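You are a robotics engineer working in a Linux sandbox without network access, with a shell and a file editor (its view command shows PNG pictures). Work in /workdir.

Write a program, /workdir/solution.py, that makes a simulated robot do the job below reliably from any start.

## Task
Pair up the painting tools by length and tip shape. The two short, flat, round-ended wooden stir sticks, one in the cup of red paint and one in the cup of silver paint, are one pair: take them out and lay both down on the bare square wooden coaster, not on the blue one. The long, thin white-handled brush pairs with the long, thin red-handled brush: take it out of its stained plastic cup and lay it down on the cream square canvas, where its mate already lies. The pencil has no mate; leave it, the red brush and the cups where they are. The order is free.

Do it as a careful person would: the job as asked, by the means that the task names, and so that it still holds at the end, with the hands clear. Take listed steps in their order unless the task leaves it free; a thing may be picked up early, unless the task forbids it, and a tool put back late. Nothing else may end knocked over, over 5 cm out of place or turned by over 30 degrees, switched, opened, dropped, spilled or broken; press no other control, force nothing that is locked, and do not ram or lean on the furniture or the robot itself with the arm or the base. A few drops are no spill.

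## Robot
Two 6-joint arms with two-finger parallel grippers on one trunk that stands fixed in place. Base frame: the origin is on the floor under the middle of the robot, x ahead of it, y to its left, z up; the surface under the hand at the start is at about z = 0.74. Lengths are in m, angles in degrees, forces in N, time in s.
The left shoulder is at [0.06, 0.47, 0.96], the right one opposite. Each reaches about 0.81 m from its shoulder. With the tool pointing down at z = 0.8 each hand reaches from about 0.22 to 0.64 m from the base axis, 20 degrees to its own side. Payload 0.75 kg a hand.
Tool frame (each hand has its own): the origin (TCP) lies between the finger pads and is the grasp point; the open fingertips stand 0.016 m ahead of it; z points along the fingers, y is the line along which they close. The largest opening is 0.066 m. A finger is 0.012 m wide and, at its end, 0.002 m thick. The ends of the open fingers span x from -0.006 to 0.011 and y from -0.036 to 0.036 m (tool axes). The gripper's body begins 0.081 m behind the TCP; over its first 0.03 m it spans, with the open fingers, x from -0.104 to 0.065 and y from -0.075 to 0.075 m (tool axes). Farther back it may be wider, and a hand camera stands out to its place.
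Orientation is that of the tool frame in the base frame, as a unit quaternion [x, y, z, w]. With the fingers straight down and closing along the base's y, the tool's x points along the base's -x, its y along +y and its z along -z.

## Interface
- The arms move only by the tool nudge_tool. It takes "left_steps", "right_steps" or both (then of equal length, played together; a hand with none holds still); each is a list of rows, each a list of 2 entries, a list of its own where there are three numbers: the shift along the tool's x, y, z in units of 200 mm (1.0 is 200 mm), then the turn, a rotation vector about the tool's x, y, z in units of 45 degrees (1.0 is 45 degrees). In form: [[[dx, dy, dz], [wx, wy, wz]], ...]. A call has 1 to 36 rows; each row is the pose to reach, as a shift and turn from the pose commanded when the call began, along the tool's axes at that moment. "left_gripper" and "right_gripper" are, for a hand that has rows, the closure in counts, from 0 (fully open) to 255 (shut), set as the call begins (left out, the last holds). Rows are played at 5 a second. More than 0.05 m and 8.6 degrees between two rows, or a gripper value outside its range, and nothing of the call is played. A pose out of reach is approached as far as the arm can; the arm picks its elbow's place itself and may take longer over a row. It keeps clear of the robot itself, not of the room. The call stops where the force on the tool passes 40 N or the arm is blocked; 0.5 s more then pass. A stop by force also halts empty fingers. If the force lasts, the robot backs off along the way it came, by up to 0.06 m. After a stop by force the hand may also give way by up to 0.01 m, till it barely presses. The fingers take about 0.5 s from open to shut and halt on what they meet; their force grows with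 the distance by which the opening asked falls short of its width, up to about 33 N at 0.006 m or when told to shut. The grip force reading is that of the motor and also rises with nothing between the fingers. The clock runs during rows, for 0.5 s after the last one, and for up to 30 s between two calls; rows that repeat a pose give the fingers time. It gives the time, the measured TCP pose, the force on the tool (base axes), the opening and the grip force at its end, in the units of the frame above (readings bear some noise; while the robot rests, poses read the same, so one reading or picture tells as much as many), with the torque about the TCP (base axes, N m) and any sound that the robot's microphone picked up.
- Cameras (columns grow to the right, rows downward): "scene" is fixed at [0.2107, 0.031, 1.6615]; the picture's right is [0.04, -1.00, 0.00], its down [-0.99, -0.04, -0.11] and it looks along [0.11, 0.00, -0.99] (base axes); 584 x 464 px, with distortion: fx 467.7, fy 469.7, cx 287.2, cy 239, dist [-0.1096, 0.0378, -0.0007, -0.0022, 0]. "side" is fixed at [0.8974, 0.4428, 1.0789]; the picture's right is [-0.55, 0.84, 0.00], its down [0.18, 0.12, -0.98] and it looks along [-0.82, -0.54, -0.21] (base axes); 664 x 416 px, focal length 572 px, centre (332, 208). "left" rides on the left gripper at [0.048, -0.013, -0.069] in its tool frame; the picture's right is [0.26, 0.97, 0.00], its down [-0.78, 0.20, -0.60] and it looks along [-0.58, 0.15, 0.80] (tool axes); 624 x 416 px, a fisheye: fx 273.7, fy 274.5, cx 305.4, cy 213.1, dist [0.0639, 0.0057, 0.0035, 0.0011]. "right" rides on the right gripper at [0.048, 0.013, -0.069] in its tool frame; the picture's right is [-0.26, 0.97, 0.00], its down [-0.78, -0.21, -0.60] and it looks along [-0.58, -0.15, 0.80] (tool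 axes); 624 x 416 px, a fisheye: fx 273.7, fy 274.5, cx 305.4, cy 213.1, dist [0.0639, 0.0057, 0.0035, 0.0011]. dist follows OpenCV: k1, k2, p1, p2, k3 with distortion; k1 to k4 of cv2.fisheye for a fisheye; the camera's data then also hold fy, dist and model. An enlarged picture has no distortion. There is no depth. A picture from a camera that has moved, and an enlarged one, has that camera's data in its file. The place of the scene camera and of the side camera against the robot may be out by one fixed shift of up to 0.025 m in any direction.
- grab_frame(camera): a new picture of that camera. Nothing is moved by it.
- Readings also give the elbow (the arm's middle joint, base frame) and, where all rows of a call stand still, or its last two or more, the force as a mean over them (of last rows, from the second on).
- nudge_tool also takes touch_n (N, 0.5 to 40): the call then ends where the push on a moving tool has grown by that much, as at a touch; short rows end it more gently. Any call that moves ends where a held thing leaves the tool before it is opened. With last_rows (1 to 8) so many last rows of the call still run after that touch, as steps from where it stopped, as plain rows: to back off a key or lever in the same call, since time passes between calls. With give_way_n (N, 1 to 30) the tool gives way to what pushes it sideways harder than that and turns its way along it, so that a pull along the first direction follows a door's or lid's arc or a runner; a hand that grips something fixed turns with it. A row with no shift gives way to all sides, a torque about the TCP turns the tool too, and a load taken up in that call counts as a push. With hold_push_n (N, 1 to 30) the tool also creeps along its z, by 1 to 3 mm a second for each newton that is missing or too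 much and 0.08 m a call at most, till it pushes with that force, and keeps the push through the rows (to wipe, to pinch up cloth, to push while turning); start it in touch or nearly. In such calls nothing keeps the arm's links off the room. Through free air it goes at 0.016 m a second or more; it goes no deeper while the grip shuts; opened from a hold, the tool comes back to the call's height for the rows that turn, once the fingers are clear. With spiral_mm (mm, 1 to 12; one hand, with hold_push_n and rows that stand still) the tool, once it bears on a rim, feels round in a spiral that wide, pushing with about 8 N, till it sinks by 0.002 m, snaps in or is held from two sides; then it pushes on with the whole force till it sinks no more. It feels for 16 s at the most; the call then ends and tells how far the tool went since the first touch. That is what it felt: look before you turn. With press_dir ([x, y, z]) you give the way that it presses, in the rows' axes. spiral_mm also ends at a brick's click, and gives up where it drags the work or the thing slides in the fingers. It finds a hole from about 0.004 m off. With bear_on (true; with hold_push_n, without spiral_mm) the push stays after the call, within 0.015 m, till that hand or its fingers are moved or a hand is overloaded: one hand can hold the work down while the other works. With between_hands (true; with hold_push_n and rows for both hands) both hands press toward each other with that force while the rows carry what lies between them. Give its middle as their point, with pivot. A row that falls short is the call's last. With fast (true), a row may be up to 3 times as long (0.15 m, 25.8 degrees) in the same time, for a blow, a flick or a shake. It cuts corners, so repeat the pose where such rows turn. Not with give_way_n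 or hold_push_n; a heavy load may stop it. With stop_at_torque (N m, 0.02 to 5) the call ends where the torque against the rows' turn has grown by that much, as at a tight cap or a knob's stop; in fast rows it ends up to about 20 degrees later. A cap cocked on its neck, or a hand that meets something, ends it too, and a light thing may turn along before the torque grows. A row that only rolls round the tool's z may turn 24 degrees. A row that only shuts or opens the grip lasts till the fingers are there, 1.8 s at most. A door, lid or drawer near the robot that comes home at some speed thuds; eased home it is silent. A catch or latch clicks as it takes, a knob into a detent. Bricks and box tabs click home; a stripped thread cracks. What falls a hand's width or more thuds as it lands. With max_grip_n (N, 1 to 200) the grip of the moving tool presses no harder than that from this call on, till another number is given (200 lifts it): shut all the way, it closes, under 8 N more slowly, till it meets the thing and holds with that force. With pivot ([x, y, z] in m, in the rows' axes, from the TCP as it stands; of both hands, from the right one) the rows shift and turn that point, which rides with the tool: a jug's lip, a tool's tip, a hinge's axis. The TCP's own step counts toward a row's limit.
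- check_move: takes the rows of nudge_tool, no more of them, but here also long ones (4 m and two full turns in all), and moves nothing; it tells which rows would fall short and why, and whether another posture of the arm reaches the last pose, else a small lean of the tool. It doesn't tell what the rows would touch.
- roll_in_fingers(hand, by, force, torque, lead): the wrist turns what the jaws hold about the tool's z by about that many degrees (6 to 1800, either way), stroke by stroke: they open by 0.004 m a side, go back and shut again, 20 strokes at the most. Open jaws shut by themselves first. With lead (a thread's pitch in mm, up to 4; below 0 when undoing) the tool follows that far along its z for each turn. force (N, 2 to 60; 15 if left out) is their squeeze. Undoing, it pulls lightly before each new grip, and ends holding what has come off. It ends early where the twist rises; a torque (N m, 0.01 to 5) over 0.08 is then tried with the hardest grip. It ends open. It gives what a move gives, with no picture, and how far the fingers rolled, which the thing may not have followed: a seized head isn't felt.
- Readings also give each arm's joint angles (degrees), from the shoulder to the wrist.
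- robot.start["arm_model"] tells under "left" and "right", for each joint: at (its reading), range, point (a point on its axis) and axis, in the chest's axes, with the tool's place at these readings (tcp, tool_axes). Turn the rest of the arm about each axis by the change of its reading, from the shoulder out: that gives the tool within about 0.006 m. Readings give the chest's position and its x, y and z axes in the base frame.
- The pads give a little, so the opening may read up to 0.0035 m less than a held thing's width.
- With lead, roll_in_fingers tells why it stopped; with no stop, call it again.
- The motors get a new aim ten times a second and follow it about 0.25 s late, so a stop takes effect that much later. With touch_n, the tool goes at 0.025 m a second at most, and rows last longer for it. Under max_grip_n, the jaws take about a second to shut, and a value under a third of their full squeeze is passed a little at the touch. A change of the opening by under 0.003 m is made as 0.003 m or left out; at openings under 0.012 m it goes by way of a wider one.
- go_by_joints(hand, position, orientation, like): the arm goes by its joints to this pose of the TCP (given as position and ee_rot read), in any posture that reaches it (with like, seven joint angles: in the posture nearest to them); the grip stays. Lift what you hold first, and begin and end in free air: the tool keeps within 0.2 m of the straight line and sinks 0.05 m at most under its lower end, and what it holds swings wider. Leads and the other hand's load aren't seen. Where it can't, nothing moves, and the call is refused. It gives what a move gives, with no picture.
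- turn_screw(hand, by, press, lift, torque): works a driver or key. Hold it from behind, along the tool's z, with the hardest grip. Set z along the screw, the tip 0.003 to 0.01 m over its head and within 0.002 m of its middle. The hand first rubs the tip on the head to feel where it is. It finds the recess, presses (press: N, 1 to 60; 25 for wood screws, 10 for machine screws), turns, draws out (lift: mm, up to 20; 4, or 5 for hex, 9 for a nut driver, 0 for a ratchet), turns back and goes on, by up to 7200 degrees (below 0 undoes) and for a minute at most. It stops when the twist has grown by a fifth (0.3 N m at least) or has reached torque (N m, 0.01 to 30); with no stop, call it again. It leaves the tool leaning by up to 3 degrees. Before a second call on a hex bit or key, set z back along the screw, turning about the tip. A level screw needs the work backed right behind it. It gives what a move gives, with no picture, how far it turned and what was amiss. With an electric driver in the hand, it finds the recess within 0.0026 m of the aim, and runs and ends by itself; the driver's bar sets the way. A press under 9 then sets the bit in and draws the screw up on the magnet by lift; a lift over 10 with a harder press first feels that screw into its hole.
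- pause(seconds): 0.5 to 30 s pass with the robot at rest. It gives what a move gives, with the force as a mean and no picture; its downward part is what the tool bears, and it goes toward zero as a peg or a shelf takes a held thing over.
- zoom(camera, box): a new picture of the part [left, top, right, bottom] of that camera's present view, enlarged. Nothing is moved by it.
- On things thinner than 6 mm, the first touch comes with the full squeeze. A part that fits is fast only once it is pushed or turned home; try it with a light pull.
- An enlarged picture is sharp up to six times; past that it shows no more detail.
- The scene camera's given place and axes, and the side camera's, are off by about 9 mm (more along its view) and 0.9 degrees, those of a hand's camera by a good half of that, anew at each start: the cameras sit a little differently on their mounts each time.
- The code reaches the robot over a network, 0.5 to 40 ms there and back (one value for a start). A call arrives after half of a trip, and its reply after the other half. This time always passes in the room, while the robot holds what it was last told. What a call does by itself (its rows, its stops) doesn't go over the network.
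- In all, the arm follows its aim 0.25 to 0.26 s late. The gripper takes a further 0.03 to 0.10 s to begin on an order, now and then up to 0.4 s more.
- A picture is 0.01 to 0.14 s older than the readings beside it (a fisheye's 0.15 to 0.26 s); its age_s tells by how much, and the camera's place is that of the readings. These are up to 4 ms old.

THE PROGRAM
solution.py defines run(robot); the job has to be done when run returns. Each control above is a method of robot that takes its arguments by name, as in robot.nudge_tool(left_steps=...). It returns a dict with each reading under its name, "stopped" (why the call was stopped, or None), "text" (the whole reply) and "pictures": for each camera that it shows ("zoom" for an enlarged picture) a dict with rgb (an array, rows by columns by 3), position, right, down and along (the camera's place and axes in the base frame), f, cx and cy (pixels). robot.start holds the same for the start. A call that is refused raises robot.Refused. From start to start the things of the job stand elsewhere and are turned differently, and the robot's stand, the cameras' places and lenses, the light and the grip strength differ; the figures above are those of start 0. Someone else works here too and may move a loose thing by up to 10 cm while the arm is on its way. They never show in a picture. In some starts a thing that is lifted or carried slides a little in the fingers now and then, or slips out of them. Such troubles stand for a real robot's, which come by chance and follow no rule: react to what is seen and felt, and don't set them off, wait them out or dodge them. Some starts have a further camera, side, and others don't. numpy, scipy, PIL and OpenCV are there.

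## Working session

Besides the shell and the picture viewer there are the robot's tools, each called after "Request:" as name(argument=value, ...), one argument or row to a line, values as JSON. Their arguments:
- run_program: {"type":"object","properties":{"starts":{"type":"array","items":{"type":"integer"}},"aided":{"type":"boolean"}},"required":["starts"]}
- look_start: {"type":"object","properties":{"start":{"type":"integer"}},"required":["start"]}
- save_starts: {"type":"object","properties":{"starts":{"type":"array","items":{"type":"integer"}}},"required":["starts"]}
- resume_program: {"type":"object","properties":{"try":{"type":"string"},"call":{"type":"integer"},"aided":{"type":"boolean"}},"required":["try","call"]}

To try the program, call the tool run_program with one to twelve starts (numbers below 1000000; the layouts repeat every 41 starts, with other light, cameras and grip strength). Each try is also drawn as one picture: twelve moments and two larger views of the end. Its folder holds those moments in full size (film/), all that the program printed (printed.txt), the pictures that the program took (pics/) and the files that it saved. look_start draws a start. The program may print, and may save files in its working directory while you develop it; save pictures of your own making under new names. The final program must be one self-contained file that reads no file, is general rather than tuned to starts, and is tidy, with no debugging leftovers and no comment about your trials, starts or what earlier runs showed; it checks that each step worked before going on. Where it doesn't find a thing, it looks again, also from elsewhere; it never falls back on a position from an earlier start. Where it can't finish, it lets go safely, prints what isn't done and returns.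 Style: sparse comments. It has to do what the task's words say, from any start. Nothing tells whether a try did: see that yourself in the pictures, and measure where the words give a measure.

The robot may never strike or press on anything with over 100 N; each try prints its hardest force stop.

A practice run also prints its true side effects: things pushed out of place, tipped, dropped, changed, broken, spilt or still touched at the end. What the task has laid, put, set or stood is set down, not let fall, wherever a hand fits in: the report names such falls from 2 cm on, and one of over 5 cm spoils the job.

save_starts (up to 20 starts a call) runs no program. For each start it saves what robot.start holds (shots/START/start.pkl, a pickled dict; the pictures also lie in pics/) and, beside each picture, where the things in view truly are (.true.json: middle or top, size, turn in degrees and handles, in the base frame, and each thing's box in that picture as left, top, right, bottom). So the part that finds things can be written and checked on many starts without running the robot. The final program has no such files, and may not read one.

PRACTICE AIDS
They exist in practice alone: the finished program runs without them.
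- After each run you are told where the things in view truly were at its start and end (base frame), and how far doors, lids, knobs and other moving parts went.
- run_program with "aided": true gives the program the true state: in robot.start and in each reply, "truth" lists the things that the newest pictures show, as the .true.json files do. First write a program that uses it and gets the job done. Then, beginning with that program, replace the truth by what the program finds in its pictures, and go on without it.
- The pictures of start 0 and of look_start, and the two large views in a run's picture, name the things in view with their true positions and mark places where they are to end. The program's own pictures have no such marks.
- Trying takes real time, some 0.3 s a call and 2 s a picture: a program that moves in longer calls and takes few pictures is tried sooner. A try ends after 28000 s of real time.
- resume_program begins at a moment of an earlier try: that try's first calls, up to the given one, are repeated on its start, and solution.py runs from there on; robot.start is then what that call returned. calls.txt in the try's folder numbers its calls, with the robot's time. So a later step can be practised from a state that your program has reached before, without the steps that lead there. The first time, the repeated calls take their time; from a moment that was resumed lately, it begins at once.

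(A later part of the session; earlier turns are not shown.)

Request:
run_program(
  starts=[206,65,217,146,105,210,192,124,111,177],
)

```text
start 206: the program ran to its end; ended at 334 s after 282 calls; force stops 0; side effects: none; picture: runs/033_start206/film.png
truly, at the start (base frame, m): red stir stick middle [0.296, 0.089, 0.791], turned -45.0 degrees; square coaster middle [0.572, -0.005, 0.743], turned -65.0 degrees; silver stir stick middle [0.333, -0.077, 0.791], turned 11.0 degrees; art brush middle [0.504, 0.208, 0.814], turned 110.0 degrees; stretched canvas middle [0.31, 0.3, 0.758], turned -90.0 degrees; gold paint flip lid middle [0.532, 0.396, 0.836], turned to -0.0 degrees (shut 0.0, open 150.0); gold paint cap middle [0.532, 0.396, 0.824], turned -1.0 degrees; silver paint cup middle [0.33, -0.06, 0.768], turned -90.0 degrees; craft brush middle [0.348, 0.3, 0.78], turned -90.0 degrees; stained cup middle [0.48, 0.2, 0.771], turned -90.0 degrees; pearl paint flip lid middle [0.557, 0.452, 0.836], turned to -0.0 degrees (shut 0.0, open 150.0); pearl paint cap middle [0.557, 0.452, 0.824], turned -5.0 degrees; gold paint bottle middle [0.532, 0.396, 0.784], turned -1.0 degrees; pencil middle [0.3, -0.15, 0.744], turned -90.0 degrees; red paint cup middle [0.31, 0.1, 0.768], turned -30.0 degrees; pearl paint bottle middle [0.557, 0.452, 0.784], turned -5.0 degrees
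truly, at the end (base frame, m): red stir stick middle [0.559, 0.004, 0.747], turned -68.0 degrees; square coaster middle [0.566, -0.007, 0.743], turned -67.0 degrees; silver stir stick middle [0.576, -0.014, 0.747], turned 117.0 degrees; art brush middle [0.315, 0.257, 0.78], turned -82.0 degrees; stretched canvas middle [0.31, 0.302, 0.758], turned -90.0 degrees; black paint flip lid middle [0.455, -0.685, 0.836], turned to -0.0 degrees (shut 0.0, open 150.0); black paint cap middle [0.455, -0.685, 0.824], turned -115.0 degrees; white paint flip lid middle [0.501, -0.65, 0.836], turned to -0.0 degrees (shut 0.0, open 150.0); white paint cap middle [0.501, -0.65, 0.824], turned -101.0 degrees; black paint bottle middle [0.455, -0.685, 0.784], turned -115.0 degrees; blue paint flip lid middle [0.547, -0.615, 0.836], turned to -0.0 degrees (shut 0.0, open 150.0); blue paint cap middle [0.547, -0.615, 0.824], turned -87.0 degrees; white paint bottle middle [0.501, -0.65, 0.784], turned -101.0 degrees; pearl paint flip lid middle [0.557, 0.452, 0.836], turned to -0.0 degrees (shut 0.0, open 150.0); gold paint flip lid middle [0.532, 0.396, 0.836], turned to -0.0 degrees (shut 0.0, open 150.0); pearl paint cap middle [0.557, 0.452, 0.824], turned -5.0 degrees
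truly, parts that move: gold paint flip lid turns from 0 (shut) to 150 (open) degrees: -0 at the start, -0 to -0 on the way, -0 at the end; pearl paint flip lid turns from 0 (shut) to 150 (open) degrees: -0 at the start, -0 to -0 on the way, -0 at the end; black paint flip lid turns from 0 (shut) to 150 (open) degrees: -0 at the start, -0 to -0 on the way, -0 at the end; white paint flip lid turns from 0 (shut) to 150 (open) degrees: -0 at the start, -0 to -0 on the way, -0 at the end; blue paint flip lid turns from 0 (shut) to 150 (open) degrees: -0 at the start, -0 to -0 on the way, -0 at the end; kitchen scale tare button slides from 0 (shut) to 2 (open) mm: -0 at the start, -0 to -0 on the way, -0 at the end; spinner switch turns from 9 (shut) to -9 (open) degrees: 9 at the start, 9 to 9 on the way, 9 at the end
silver stir stick: the fingers missed it

start 65: the program ran to its end; ended at 141 s after 90 calls; force stops 0; side effects: none; picture: runs/033_start65/film.png
truly, at the start (base frame, m): red stir stick middle [0.296, -0.011, 0.791], turned -45.0 degrees; square coaster middle [0.531, -0.135, 0.743], turned -120.0 degrees; silver stir stick middle [0.333, -0.177, 0.791], turned 11.0 degrees; art brush middle [0.504, 0.108, 0.814], turned 110.0 degrees; stretched canvas middle [0.31, 0.2, 0.758], turned -90.0 degrees; silver paint cup middle [0.33, -0.16, 0.768], turned -90.0 degrees; craft brush middle [0.348, 0.2, 0.78], turned -90.0 degrees; pencil middle [0.3, -0.25, 0.744], turned -90.0 degrees; red paint cup middle [0.31, 0.0, 0.768], turned -30.0 degrees; stained cup middle [0.48, 0.1, 0.771], turned -90.0 degrees; gold paint flip lid middle [0.532, 0.296, 0.836], turned to -0.0 degrees (shut 0.0, open 150.0); gold paint cap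 middle [0.532, 0.296, 0.824], turned -1.0 degrees; sponge middle [0.495, -0.275, 0.756]; gold paint bottle middle [0.532, 0.296, 0.784], turned -1.0 degrees; pearl paint flip lid middle [0.557, 0.352, 0.836], turned to -0.0 degrees (shut 0.0, open 150.0); pearl paint cap middle [0.557, 0.352, 0.824], turned -5.0 degrees
truly, at the end (base frame, m): red stir stick middle [0.537, -0.129, 0.747], turned -104.0 degrees; square coaster middle [0.528, -0.137, 0.743], turned -120.0 degrees; silver stir stick middle [0.517, -0.15, 0.747], turned -104.0 degrees; art brush middle [0.3, 0.162, 0.78], turned 79.0 degrees; stretched canvas middle [0.31, 0.199, 0.758], turned -90.0 degrees; kitchen scale tare button middle [0.458, -0.49, 0.759], slid to -0.0 (shut 0.0, open 0.002); white paint flip lid middle [0.501, -0.75, 0.836], turned to -0.0 degrees (shut 0.0, open 150.0); blue paint flip lid middle [0.547, -0.715, 0.836], turned to -0.0 degrees (shut 0.0, open 150.0); blue paint cap middle [0.547, -0.715, 0.824], turned -87.0 degrees; round blank middle [0.505, -0.605, 0.743], turned -90.0 degrees; white paint bottle middle [0.501, -0.75, 0.784], turned -101.0 degrees; kitchen scale middle [0.523, -0.445, 0.749], turned -90.0 degrees; blue paint bottle middle [0.547, -0.715, 0.784], turned -87.0 degrees; red paint tube middle [0.624, 0.61, 0.83], turned 173.0 degrees; pearl paint flip lid middle [0.557, 0.352, 0.836], turned to -0.0 degrees (shut 0.0, open 150.0); pearl paint cap middle [0.557, 0.352, 0.824], turned -5.0 degrees
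truly, parts that move: gold paint flip lid turns from 0 (shut) to 150 (open) degrees: -0 at the start, -0 to -0 on the way, -0 at the end; pearl paint flip lid turns from 0 (shut) to 150 (open) degrees: -0 at the start, -0 to -0 on the way, -0 at the end; black paint flip lid turns from 0 (shut) to 150 (open) degrees: -0 at the start, -0 to -0 on the way, -0 at the end; kitchen scale tare button slides from 0 (shut) to 2 (open) mm: -0 at the start, -0 to -0 on the way, -0 at the end; white paint flip lid turns from 0 (shut) to 150 (open) degrees: -0 at the start, -0 to -0 on the way, -0 at the end; blue paint flip lid turns from 0 (shut) to 150 (open) degrees: -0 at the start, -0 to -0 on the way, -0 at the end

start 217: the program ran to its end; ended at 179 s after 155 calls; force stops 0; side effects: none; picture: runs/033_start217/film.png
truly, at the start (base frame, m): red stir stick middle [0.296, 0.039, 0.791], turned -45.0 degrees; square coaster middle [0.499, 0.035, 0.743], turned 167.0 degrees; silver stir stick middle [0.333, -0.127, 0.791], turned 11.0 degrees; art brush middle [0.504, 0.158, 0.814], turned 110.0 degrees; stretched canvas middle [0.31, 0.25, 0.758], turned -90.0 degrees; craft brush middle [0.348, 0.25, 0.78], turned -90.0 degrees; silver paint cup middle [0.33, -0.11, 0.768], turned -90.0 degrees; gold paint flip lid middle [0.532, 0.346, 0.836], turned to -0.0 degrees (shut 0.0, open 150.0); gold paint cap middle [0.532, 0.346, 0.824], turned -1.0 degrees; stained cup middle [0.48, 0.15, 0.771], turned -90.0 degrees; pencil middle [0.3, -0.2, 0.744], turned -90.0 degrees; red paint cup middle [0.31, 0.05, 0.768], turned -30.0 degrees; gold paint bottle middle [0.532, 0.346, 0.784], turned -1.0 degrees; pearl paint flip lid middle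 [0.557, 0.402, 0.836], turned to -0.0 degrees (shut 0.0, open 150.0); pearl paint cap middle [0.557, 0.402, 0.824], turned -5.0 degrees; sponge middle [0.495, -0.225, 0.756]
truly, at the end (base frame, m): red stir stick middle [0.492, 0.049, 0.747], turned -81.0 degrees; square coaster middle [0.498, 0.029, 0.743], turned 168.0 degrees; silver stir stick middle [0.508, 0.024, 0.747], turned -69.0 degrees; art brush middle [0.33, 0.215, 0.78], turned -82.0 degrees; stretched canvas middle [0.31, 0.248, 0.758], turned -90.0 degrees; black paint flip lid middle [0.455, -0.735, 0.836], turned to -0.0 degrees (shut 0.0, open 150.0); black paint cap middle [0.455, -0.735, 0.824], turned -115.0 degrees; white paint flip lid middle [0.501, -0.7, 0.836], turned to -0.0 degrees (shut 0.0, open 150.0); white paint cap middle [0.501, -0.7, 0.824], turned -101.0 degrees; blue paint flip lid middle [0.547, -0.665, 0.836], turned to -0.0 degrees (shut 0.0, open 150.0); black paint bottle middle [0.455, -0.735, 0.784], turned -115.0 degrees; blue paint cap middle [0.547, -0.665, 0.824], turned -87.0 degrees; kitchen scale tare button middle [0.458, -0.44, 0.759], slid to -0.0 (shut 0.0, open 0.002); white paint bottle middle [0.501, -0.7, 0.784], turned -101.0 degrees; round blank middle [0.505, -0.555, 0.743], turned -90.0 degrees; blue paint bottle middle [0.547, -0.665, 0.784], turned -87.0 degrees
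truly, parts that move: gold paint flip lid turns from 0 (shut) to 150 (open) degrees: -0 at the start, -0 to -0 on the way, -0 at the end; pearl paint flip lid turns from 0 (shut) to 150 (open) degrees: -0 at the start, -0 to -0 on the way, -0 at the end; black paint flip lid turns from 0 (shut) to 150 (open) degrees: -0 at the start, -0 to -0 on the way, -0 at the end; white paint flip lid turns from 0 (shut) to 150 (open) degrees: -0 at the start, -0 to -0 on the way, -0 at the end; blue paint flip lid turns from 0 (shut) to 150 (open) degrees: -0 at the start, -0 to -0 on the way, -0 at the end; kitchen scale tare button slides from 0 (shut) to 2 (open) mm: -0 at the start, -0 to -0 on the way, -0 at the end

start 146: the program ran to its end; ended at 141 s after 89 calls; force stops 0; side effects: none; picture: runs/033_start146/film.png
truly, at the start (base frame, m): red stir stick middle [0.296, -0.061, 0.791], turned -45.0 degrees; square coaster middle [0.594, -0.172, 0.743], turned -120.0 degrees; silver stir stick middle [0.333, -0.227, 0.791], turned 11.0 degrees; art brush middle [0.504, 0.058, 0.814], turned 110.0 degrees; stretched canvas middle [0.31, 0.15, 0.758], turned -90.0 degrees; silver paint cup middle [0.33, -0.21, 0.768], turned -90.0 degrees; red paint cup middle [0.31, -0.05, 0.768], turned -30.0 degrees; craft brush middle [0.348, 0.15, 0.78], turned -90.0 degrees; pencil middle [0.3, -0.3, 0.744], turned -90.0 degrees; stained cup middle [0.48, 0.05, 0.771], turned -90.0 degrees; sponge middle [0.495, -0.325, 0.756]; gold paint flip lid middle [0.532, 0.246, 0.836], turned to -0.0 degrees (shut 0.0, open 150.0); gold paint cap middle [0.532, 0.246, 0.824], turned -1.0 degrees; gold paint bottle middle [0.532, 0.246, 0.784], turned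 -1.0 degrees; pearl paint flip lid middle [0.557, 0.302, 0.836], turned to -0.0 degrees (shut 0.0, open 150.0); sanding block middle [0.595, -0.325, 0.755], turned -86.0 degrees
truly, at the end (base frame, m): red stir stick middle [0.579, -0.154, 0.747], turned -92.0 degrees; square coaster middle [0.59, -0.169, 0.743], turned -120.0 degrees; silver stir stick middle [0.58, -0.181, 0.747], turned -94.0 degrees; art brush middle [0.305, 0.109, 0.78], turned 82.0 degrees; stretched canvas middle [0.31, 0.15, 0.758], turned -90.0 degrees; kitchen scale tare button middle [0.458, -0.54, 0.759], slid to -0.0 (shut 0.0, open 0.002); black paint flip lid middle [0.455, -0.835, 0.836], turned to -0.0 degrees (shut 0.0, open 150.0); white paint flip lid middle [0.501, -0.8, 0.836], turned to -0.0 degrees (shut 0.0, open 150.0); black paint cap middle [0.455, -0.835, 0.824], turned -115.0 degrees; round blank middle [0.505, -0.655, 0.743], turned -90.0 degrees; white paint cap middle [0.501, -0.8, 0.824], turned -101.0 degrees; kitchen scale middle [0.523, -0.495, 0.749], turned -90.0 degrees; blue paint flip lid middle [0.547, -0.765, 0.836], turned to -0.0 degrees (shut 0.0, open 150.0); blue paint cap middle [0.547, -0.765, 0.824], turned -87.0 degrees; pencil middle [0.3, -0.3, 0.744], turned -90.0 degrees; black paint bottle middle [0.455, -0.835, 0.784], turned -115.0 degrees
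truly, parts that move: gold paint flip lid turns from 0 (shut) to 150 (open) degrees: -0 at the start, -0 to -0 on the way, -0 at the end; pearl paint flip lid turns from 0 (shut) to 150 (open) degrees: -0 at the start, -0 to -0 on the way, -0 at the end; kitchen scale tare button slides from 0 (shut) to 2 (open) mm: -0 at the start, -0 to -0 on the way, -0 at the end; black paint flip lid turns from 0 (shut) to 150 (open) degrees: -0 at the start, -0 to -0 on the way, -0 at the end; white paint flip lid turns from 0 (shut) to 150 (open) degrees: -0 at the start, -0 to -0 on the way, -0 at the end; blue paint flip lid turns from 0 (shut) to 150 (open) degrees: -0 at the start, -0 to -0 on the way, -0 at the end

start 105: the program ran to its end; ended at 147 s after 94 calls; force stops 0; side effects: none; picture: runs/033_start105/film.png
truly, at the start (base frame, m): red stir stick middle [0.296, -0.061, 0.791], turned -45.0 degrees; square coaster middle [0.594, -0.172, 0.743], turned -120.0 degrees; silver stir stick middle [0.333, -0.227, 0.791], turned 11.0 degrees; art brush middle [0.504, 0.058, 0.814], turned 110.0 degrees; stretched canvas middle [0.31, 0.15, 0.758], turned -90.0 degrees; craft brush middle [0.348, 0.15, 0.78], turned -90.0 degrees; silver paint cup middle [0.33, -0.21, 0.768], turned -90.0 degrees; red paint cup middle [0.31, -0.05, 0.768], turned -30.0 degrees; pencil middle [0.3, -0.3, 0.744], turned -90.0 degrees; stained cup middle [0.48, 0.05, 0.771], turned -90.0 degrees; sponge middle [0.495, -0.325, 0.756]; gold paint flip lid middle [0.532, 0.246, 0.836], turned to -0.0 degrees (shut 0.0, open 150.0); gold paint cap middle [0.532, 0.246, 0.824], turned -1.0 degrees; sanding block middle [0.595, -0.325, 0.755], turned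 -86.0 degrees; gold paint bottle middle [0.532, 0.246, 0.784], turned -1.0 degrees; pearl paint flip lid middle [0.557, 0.302, 0.836], turned to -0.0 degrees (shut 0.0, open 150.0)
truly, at the end (base frame, m): red stir stick middle [0.582, -0.157, 0.747], turned -102.0 degrees; square coaster middle [0.591, -0.169, 0.743], turned -120.0 degrees; silver stir stick middle [0.577, -0.183, 0.747], turned -103.0 degrees; art brush middle [0.303, 0.112, 0.78], turned 85.0 degrees; stretched canvas middle [0.309, 0.15, 0.758], turned -90.0 degrees; kitchen scale tare button middle [0.458, -0.54, 0.759], slid to -0.0 (shut 0.0, open 0.002); round blank middle [0.505, -0.655, 0.743], turned -90.0 degrees; kitchen scale middle [0.523, -0.495, 0.749], turned -90.0 degrees; blue paint flip lid middle [0.547, -0.765, 0.836], turned to -0.0 degrees (shut 0.0, open 150.0); blue paint cap middle [0.547, -0.765, 0.824], turned -87.0 degrees; pencil middle [0.3, -0.3, 0.744], turned -90.0 degrees; red paint tube middle [0.624, 0.56, 0.83], turned 173.0 degrees; blue paint bottle middle [0.547, -0.765, 0.784], turned -87.0 degrees; sponge middle [0.495, -0.325, 0.756]
truly, parts that move: gold paint flip lid turns from 0 (shut) to 150 (open) degrees: -0 at the start, -0 to -0 on the way, -0 at the end; pearl paint flip lid turns from 0 (shut) to 150 (open) degrees: -0 at the start, -0 to -0 on the way, -0 at the end; kitchen scale tare button slides from 0 (shut) to 2 (open) mm: -0 at the start, -0 to -0 on the way, -0 at the end; black paint flip lid turns from 0 (shut) to 150 (open) degrees: -0 at the start, -0 to -0 on the way, -0 at the end; white paint flip lid turns from 0 (shut) to 150 (open) degrees: -0 at the start, -0 to -0 on the way, -0 at the end; blue paint flip lid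 turns from 0 (shut) to 150 (open) degrees: -0 at the start, -0 to -0 on the way, -0 at the end

start 210: the program ran to its end; ended at 137 s after 89 calls; force stops 0; side effects: none; picture: runs/033_start210/film.png
truly, at the start (base frame, m): red stir stick middle [0.296, 0.039, 0.791], turned -45.0 degrees; square coaster middle [0.552, 0.038, 0.743], turned 1.0 degrees; silver stir stick middle [0.333, -0.127, 0.791], turned 11.0 degrees; art brush middle [0.504, 0.158, 0.814], turned 110.0 degrees; stretched canvas middle [0.31, 0.25, 0.758], turned -90.0 degrees; silver paint cup middle [0.33, -0.11, 0.768], turned -90.0 degrees; pencil middle [0.3, -0.2, 0.744], turned -90.0 degrees; sponge middle [0.495, -0.225, 0.756]; craft brush middle [0.348, 0.25, 0.78], turned -90.0 degrees; red paint cup middle [0.31, 0.05, 0.768], turned -30.0 degrees; stained cup middle [0.48, 0.15, 0.771], turned -90.0 degrees; gold paint flip lid middle [0.532, 0.346, 0.836], turned to -0.0 degrees (shut 0.0, open 150.0); gold paint cap middle [0.532, 0.346, 0.824], turned -1.0 degrees; sanding block middle [0.595, -0.225, 0.755], turned -86.0 degrees; gold paint bottle middle [0.532, 0.346, 0.784], turned -1.0 degrees; pearl paint flip lid middle [0.557, 0.402, 0.836], turned to -0.0 degrees (shut 0.0, open 150.0)
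truly, at the end (base frame, m): red stir stick middle [0.567, 0.033, 0.747], turned -44.0 degrees; square coaster middle [0.551, 0.041, 0.743], turned 0.0 degrees; silver stir stick middle [0.545, 0.047, 0.747], turned -44.0 degrees; art brush middle [0.306, 0.207, 0.78], turned -86.0 degrees; stretched canvas middle [0.31, 0.25, 0.758], turned -90.0 degrees; black paint flip lid middle [0.455, -0.735, 0.836], turned to -0.0 degrees (shut 0.0, open 150.0); black paint cap middle [0.455, -0.735, 0.824], turned -115.0 degrees; white paint flip lid middle [0.501, -0.7, 0.836], turned to -0.0 degrees (shut 0.0, open 150.0); white paint cap middle [0.501, -0.7, 0.824], turned -101.0 degrees; blue paint flip lid middle [0.547, -0.665, 0.836], turned to -0.0 degrees (shut 0.0, open 150.0); black paint bottle middle [0.455, -0.735, 0.784], turned -115.0 degrees; blue paint cap middle [0.547, -0.665, 0.824], turned -87.0 degrees; kitchen scale tare button middle [0.458, -0.44, 0.759], slid to -0.0 (shut 0.0, open 0.002); white paint bottle middle [0.501, -0.7, 0.784], turned -101.0 degrees; round blank middle [0.505, -0.555, 0.743], turned -90.0 degrees; blue paint bottle middle [0.547, -0.665, 0.784], turned -87.0 degrees
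truly, parts that move: gold paint flip lid turns from 0 (shut) to 150 (open) degrees: -0 at the start, -0 to -0 on the way, -0 at the end; pearl paint flip lid turns from 0 (shut) to 150 (open) degrees: -0 at the start, -0 to -0 on the way, -0 at the end; black paint flip lid turns from 0 (shut) to 150 (open) degrees: -0 at the start, -0 to -0 on the way, -0 at the end; white paint flip lid turns from 0 (shut) to 150 (open) degrees: -0 at the start, -0 to -0 on the way, -0 at the end; blue paint flip lid turns from 0 (shut) to 150 (open) degrees: -0 at the start, -0 to -0 on the way, -0 at the end; kitchen scale tare button slides from 0 (shut) to 2 (open) mm: -0 at the start, -0 to -0 on the way, -0 at the end

start 192: the program ran to its end; ended at 144 s after 91 calls; force stops 0; side effects: none; picture: runs/033_start192/film.png
truly, at the start (base frame, m): red stir stick middle [0.346, 0.039, 0.791], turned -45.0 degrees; square coaster middle [0.506, -0.023, 0.743], turned 75.0 degrees; silver stir stick middle [0.383, -0.127, 0.791], turned 11.0 degrees; art brush middle [0.554, 0.158, 0.814], turned 110.0 degrees; stretched canvas middle [0.36, 0.25, 0.758], turned -90.0 degrees; silver paint cup middle [0.38, -0.11, 0.768], turned -90.0 degrees; red paint cup middle [0.36, 0.05, 0.768], turned -30.0 degrees; pencil middle [0.35, -0.2, 0.744], turned -90.0 degrees; craft brush middle [0.398, 0.25, 0.78], turned -90.0 degrees; sponge middle [0.545, -0.225, 0.756]; stained cup middle [0.53, 0.15, 0.771], turned -90.0 degrees; sanding block middle [0.645, -0.225, 0.755], turned -86.0 degrees; gold paint flip lid middle [0.582, 0.346, 0.836], turned to -0.0 degrees (shut 0.0, open 150.0); gold paint cap middle [0.582, 0.346, 0.824], turned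 -1.0 degrees
truly, at the end (base frame, m): red stir stick middle [0.522, -0.004, 0.747], turned -154.0 degrees; square coaster middle [0.502, -0.019, 0.743], turned 76.0 degrees; silver stir stick middle [0.485, -0.023, 0.747], turned 6.0 degrees; art brush middle [0.354, 0.209, 0.78], turned 91.0 degrees; stretched canvas middle [0.36, 0.249, 0.758], turned -90.0 degrees; black paint flip lid middle [0.505, -0.735, 0.836], turned to -0.0 degrees (shut 0.0, open 150.0); black paint cap middle [0.505, -0.735, 0.824], turned -115.0 degrees; white paint flip lid middle [0.551, -0.7, 0.836], turned to -0.0 degrees (shut 0.0, open 150.0); white paint cap middle [0.551, -0.7, 0.824], turned -101.0 degrees; black paint bottle middle [0.505, -0.735, 0.784], turned -115.0 degrees; blue paint flip lid middle [0.597, -0.665, 0.836], turned to -0.0 degrees (shut 0.0, open 150.0); kitchen scale tare button middle [0.508, -0.44, 0.759], slid to -0.0 (shut 0.0, open 0.002); blue paint cap middle [0.597, -0.665, 0.824], turned -87.0 degrees; white paint bottle middle [0.551, -0.7, 0.784], turned -101.0 degrees; round blank middle [0.555, -0.555, 0.743], turned -90.0 degrees; blue paint bottle middle [0.597, -0.665, 0.784], turned -87.0 degrees
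truly, parts that move: gold paint flip lid turns from 0 (shut) to 150 (open) degrees: -0 at the start, -0 to -0 on the way, -0 at the end; black paint flip lid turns from 0 (shut) to 150 (open) degrees: -0 at the start, -0 to -0 on the way, -0 at the end; kitchen scale tare button slides from 0 (shut) to 2 (open) mm: -0 at the start, -0 to -0 on the way, -0 at the end; pearl paint flip lid turns from 0 (shut) to 150 (open) degrees: -0 at the start, -0 to -0 on the way, -0 at the end; white paint flip lid turns from 0 (shut) to 150 (open) degrees: -0 at the start, -0 to -0 on the way, -0 at the end; blue paint flip lid turns from 0 (shut) to 150 (open) degrees: -0 at the start, -0 to -0 on the way, -0 at the end

start 124: the program ran to its end; ended at 135 s after 83 calls; force stops 0; side effects: none; picture: runs/033_start124/film.png
truly, at the start (base frame, m): red stir stick middle [0.296, 0.089, 0.791], turned -45.0 degrees; square coaster middle [0.572, -0.005, 0.743], turned -65.0 degrees; silver stir stick middle [0.333, -0.077, 0.791], turned 11.0 degrees; art brush middle [0.504, 0.208, 0.814], turned 110.0 degrees; stretched canvas middle [0.31, 0.3, 0.758], turned -90.0 degrees; gold paint flip lid middle [0.532, 0.396, 0.836], turned to -0.0 degrees (shut 0.0, open 150.0); gold paint cap middle [0.532, 0.396, 0.824], turned -1.0 degrees; silver paint cup middle [0.33, -0.06, 0.768], turned -90.0 degrees; pearl paint flip lid middle [0.557, 0.452, 0.836], turned to -0.0 degrees (shut 0.0, open 150.0); pearl paint cap middle [0.557, 0.452, 0.824], turned -5.0 degrees; gold paint bottle middle [0.532, 0.396, 0.784], turned -1.0 degrees; red paint cup middle [0.31, 0.1, 0.768], turned -30.0 degrees; craft brush middle [0.348, 0.3, 0.78],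 turned -90.0 degrees; pencil middle [0.3, -0.15, 0.744], turned -90.0 degrees; pearl paint bottle middle [0.557, 0.452, 0.784], turned -5.0 degrees; sponge middle [0.495, -0.175, 0.756]
truly, at the end (base frame, m): red stir stick middle [0.584, 0.004, 0.747], turned -138.0 degrees; square coaster middle [0.574, -0.002, 0.743], turned -65.0 degrees; silver stir stick middle [0.557, 0.0, 0.747], turned -139.0 degrees; art brush middle [0.328, 0.264, 0.78], turned -82.0 degrees; stretched canvas middle [0.31, 0.3, 0.758], turned -90.0 degrees; black paint flip lid middle [0.455, -0.685, 0.836], turned to -0.0 degrees (shut 0.0, open 150.0); black paint cap middle [0.455, -0.685, 0.824], turned -115.0 degrees; white paint flip lid middle [0.501, -0.65, 0.836], turned to -0.0 degrees (shut 0.0, open 150.0); white paint cap middle [0.501, -0.65, 0.824], turned -101.0 degrees; black paint bottle middle [0.455, -0.685, 0.784], turned -115.0 degrees; blue paint flip lid middle [0.547, -0.615, 0.836], turned to -0.0 degrees (shut 0.0, open 150.0); blue paint cap middle [0.547, -0.615, 0.824], turned -87.0 degrees; white paint bottle middle [0.501, -0.65, 0.784], turned -101.0 degrees; pearl paint flip lid middle [0.557, 0.452, 0.836], turned to -0.0 degrees (shut 0.0, open 150.0); gold paint flip lid middle [0.532, 0.396, 0.836], turned to -0.0 degrees (shut 0.0, open 150.0); pearl paint cap middle [0.557, 0.452, 0.824], turned -5.0 degrees
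truly, parts that move: gold paint flip lid turns from 0 (shut) to 150 (open) degrees: -0 at the start, -0 to -0 on the way, -0 at the end; pearl paint flip lid turns from 0 (shut) to 150 (open) degrees: -0 at the start, -0 to -0 on the way, -0 at the end; black paint flip lid turns from 0 (shut) to 150 (open) degrees: -0 at the start, -0 to -0 on the way, -0 at the end; white paint flip lid turns from 0 (shut) to 150 (open) degrees: -0 at the start, -0 to -0 on the way, -0 at the end; blue paint flip lid turns from 0 (shut) to 150 (open) degrees: -0 at the start, -0 to -0 on the way, -0 at the end; kitchen scale tare button slides from 0 (shut) to 2 (open) mm: -0 at the start, -0 to -0 on the way, -0 at the end

start 111: the program ran to its end; ended at 149 s after 93 calls; force stops 0; side effects: none; picture: runs/033_start111/film.png
truly, at the start (base frame, m): red stir stick middle [0.296, 0.089, 0.791], turned -45.0 degrees; square coaster middle [0.459, -0.012, 0.743], turned 174.0 degrees; silver stir stick middle [0.333, -0.077, 0.791], turned 11.0 degrees; art brush middle [0.504, 0.208, 0.814], turned 110.0 degrees; stretched canvas middle [0.31, 0.3, 0.758], turned -90.0 degrees; silver paint cup middle [0.33, -0.06, 0.768], turned -90.0 degrees; pencil middle [0.3, -0.15, 0.744], turned -90.0 degrees; craft brush middle [0.348, 0.3, 0.78], turned -90.0 degrees; gold paint flip lid middle [0.532, 0.396, 0.836], turned to -0.0 degrees (shut 0.0, open 150.0); gold paint cap middle [0.532, 0.396, 0.824], turned -1.0 degrees; red paint cup middle [0.31, 0.1, 0.768], turned -30.0 degrees; sponge middle [0.495, -0.175, 0.756]; stained cup middle [0.48, 0.2, 0.771], turned -90.0 degrees; pearl paint flip lid middle [0.557, 0.452, 0.836], turned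 to -0.0 degrees (shut 0.0, open 150.0); gold paint bottle middle [0.532, 0.396, 0.784], turned -1.0 degrees; pearl paint cap middle [0.557, 0.452, 0.824], turned -5.0 degrees
truly, at the end (base frame, m): red stir stick middle [0.469, -0.004, 0.747], turned -161.0 degrees; square coaster middle [0.462, -0.008, 0.743], turned 173.0 degrees; silver stir stick middle [0.448, -0.01, 0.747], turned -161.0 degrees; art brush middle [0.293, 0.233, 0.78], turned -77.0 degrees; stretched canvas middle [0.31, 0.301, 0.758], turned -90.0 degrees; black paint flip lid middle [0.455, -0.685, 0.836], turned to -0.0 degrees (shut 0.0, open 150.0); black paint cap middle [0.455, -0.685, 0.824], turned -115.0 degrees; white paint flip lid middle [0.501, -0.65, 0.836], turned to -0.0 degrees (shut 0.0, open 150.0); white paint cap middle [0.501, -0.65, 0.824], turned -101.0 degrees; black paint bottle middle [0.455, -0.685, 0.784], turned -115.0 degrees; blue paint flip lid middle [0.547, -0.615, 0.836], turned to -0.0 degrees (shut 0.0, open 150.0); blue paint cap middle [0.547, -0.615, 0.824], turned -87.0 degrees; white paint bottle middle [0.501, -0.65, 0.784], turned -101.0 degrees; pearl paint flip lid middle [0.557, 0.452, 0.836], turned to -0.0 degrees (shut 0.0, open 150.0); gold paint flip lid middle [0.532, 0.396, 0.836], turned to -0.0 degrees (shut 0.0, open 150.0); pearl paint cap middle [0.557, 0.452, 0.824], turned -5.0 degrees
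truly, parts that move: gold paint flip lid turns from 0 (shut) to 150 (open) degrees: -0 at the start, -0 to -0 on the way, -0 at the end; pearl paint flip lid turns from 0 (shut) to 150 (open) degrees: -0 at the start, -0 to -0 on the way, -0 at the end; black paint flip lid turns from 0 (shut) to 150 (open) degrees: -0 at the start, -0 to -0 on the way, -0 at the end; kitchen scale tare button slides from 0 (shut) to 2 (open) mm: -0 at the start, -0 to -0 on the way, -0 at the end; white paint flip lid turns from 0 (shut) to 150 (open) degrees: -0 at the start, -0 to -0 on the way, -0 at the end; blue paint flip lid turns from 0 (shut) to 150 (open) degrees: -0 at the start, -0 to -0 on the way, -0 at the end

start 177: the program ran to its end; ended at 143 s after 90 calls; force stops 0; side effects: none; picture: runs/033_start177/film.png
truly, at the start (base frame, m): red stir stick middle [0.296, -0.011, 0.791], turned -45.0 degrees; square coaster middle [0.579, -0.06, 0.743], turned -33.0 degrees; silver stir stick middle [0.333, -0.177, 0.791], turned 11.0 degrees; art brush middle [0.504, 0.108, 0.814], turned 110.0 degrees; stretched canvas middle [0.31, 0.2, 0.758], turned -90.0 degrees; silver paint cup middle [0.33, -0.16, 0.768], turned -90.0 degrees; craft brush middle [0.347, 0.2, 0.78], turned -90.0 degrees; pencil middle [0.3, -0.25, 0.744], turned -90.0 degrees; red paint cup middle [0.31, 0.0, 0.768], turned -30.0 degrees; stained cup middle [0.48, 0.1, 0.771], turned -90.0 degrees; gold paint flip lid middle [0.532, 0.296, 0.836], turned to -0.0 degrees (shut 0.0, open 150.0); sponge middle [0.495, -0.275, 0.756]; gold paint cap middle [0.532, 0.296, 0.824], turned -1.0 degrees; gold paint bottle middle [0.532, 0.296, 0.784], turned -1.0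 degrees; pearl paint flip lid middle [0.557, 0.352, 0.836], turned to -0.0 degrees (shut 0.0, open 150.0); pearl paint cap middle [0.557, 0.352, 0.824], turned -5.0 degrees
truly, at the end (base frame, m): red stir stick middle [0.574, -0.081, 0.747], turned -83.0 degrees; square coaster middle [0.577, -0.066, 0.743], turned -33.0 degrees; silver stir stick middle [0.577, -0.053, 0.747], turned -82.0 degrees; art brush middle [0.302, 0.163, 0.78], turned 81.0 degrees; stretched canvas middle [0.31, 0.203, 0.758], turned -90.0 degrees; kitchen scale tare button middle [0.458, -0.49, 0.759], slid to -0.0 (shut 0.0, open 0.002); white paint flip lid middle [0.501, -0.75, 0.836], turned to -0.0 degrees (shut 0.0, open 150.0); white paint cap middle [0.501, -0.75, 0.824], turned -101.0 degrees; blue paint flip lid middle [0.547, -0.715, 0.836], turned to -0.0 degrees (shut 0.0, open 150.0); blue paint cap middle [0.547, -0.715, 0.824], turned -87.0 degrees; round blank middle [0.505, -0.605, 0.743], turned -90.0 degrees; black paint bottle middle [0.455, -0.785, 0.784], turned -115.0 degrees; white paint bottle middle [0.501, -0.75, 0.784], turned -101.0 degrees; blue paint bottle middle [0.547, -0.715, 0.784], turned -87.0 degrees; kitchen scale middle [0.523, -0.445, 0.749], turned -90.0 degrees; red paint tube middle [0.623, 0.61, 0.83], turned 173.0 degrees
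truly, parts that move: gold paint flip lid turns from 0 (shut) to 150 (open) degrees: -0 at the start, -0 to -0 on the way, -0 at the end; pearl paint flip lid turns from 0 (shut) to 150 (open) degrees: -0 at the start, -0 to -0 on the way, -0 at the end; black paint flip lid turns from 0 (shut) to 150 (open) degrees: -0 at the start, -0 to -0 on the way, -0 at the end; kitchen scale tare button slides from 0 (shut) to 2 (open) mm: -0 at the start, -0 to -0 on the way, -0 at the end; white paint flip lid turns from 0 (shut) to 150 (open) degrees: -0 at the start, -0 to -0 on the way, -0 at the end; blue paint flip lid turns from 0 (shut) to 150 (open) degrees: -0 at the start, -0 to -0 on the way, -0 at the end
```

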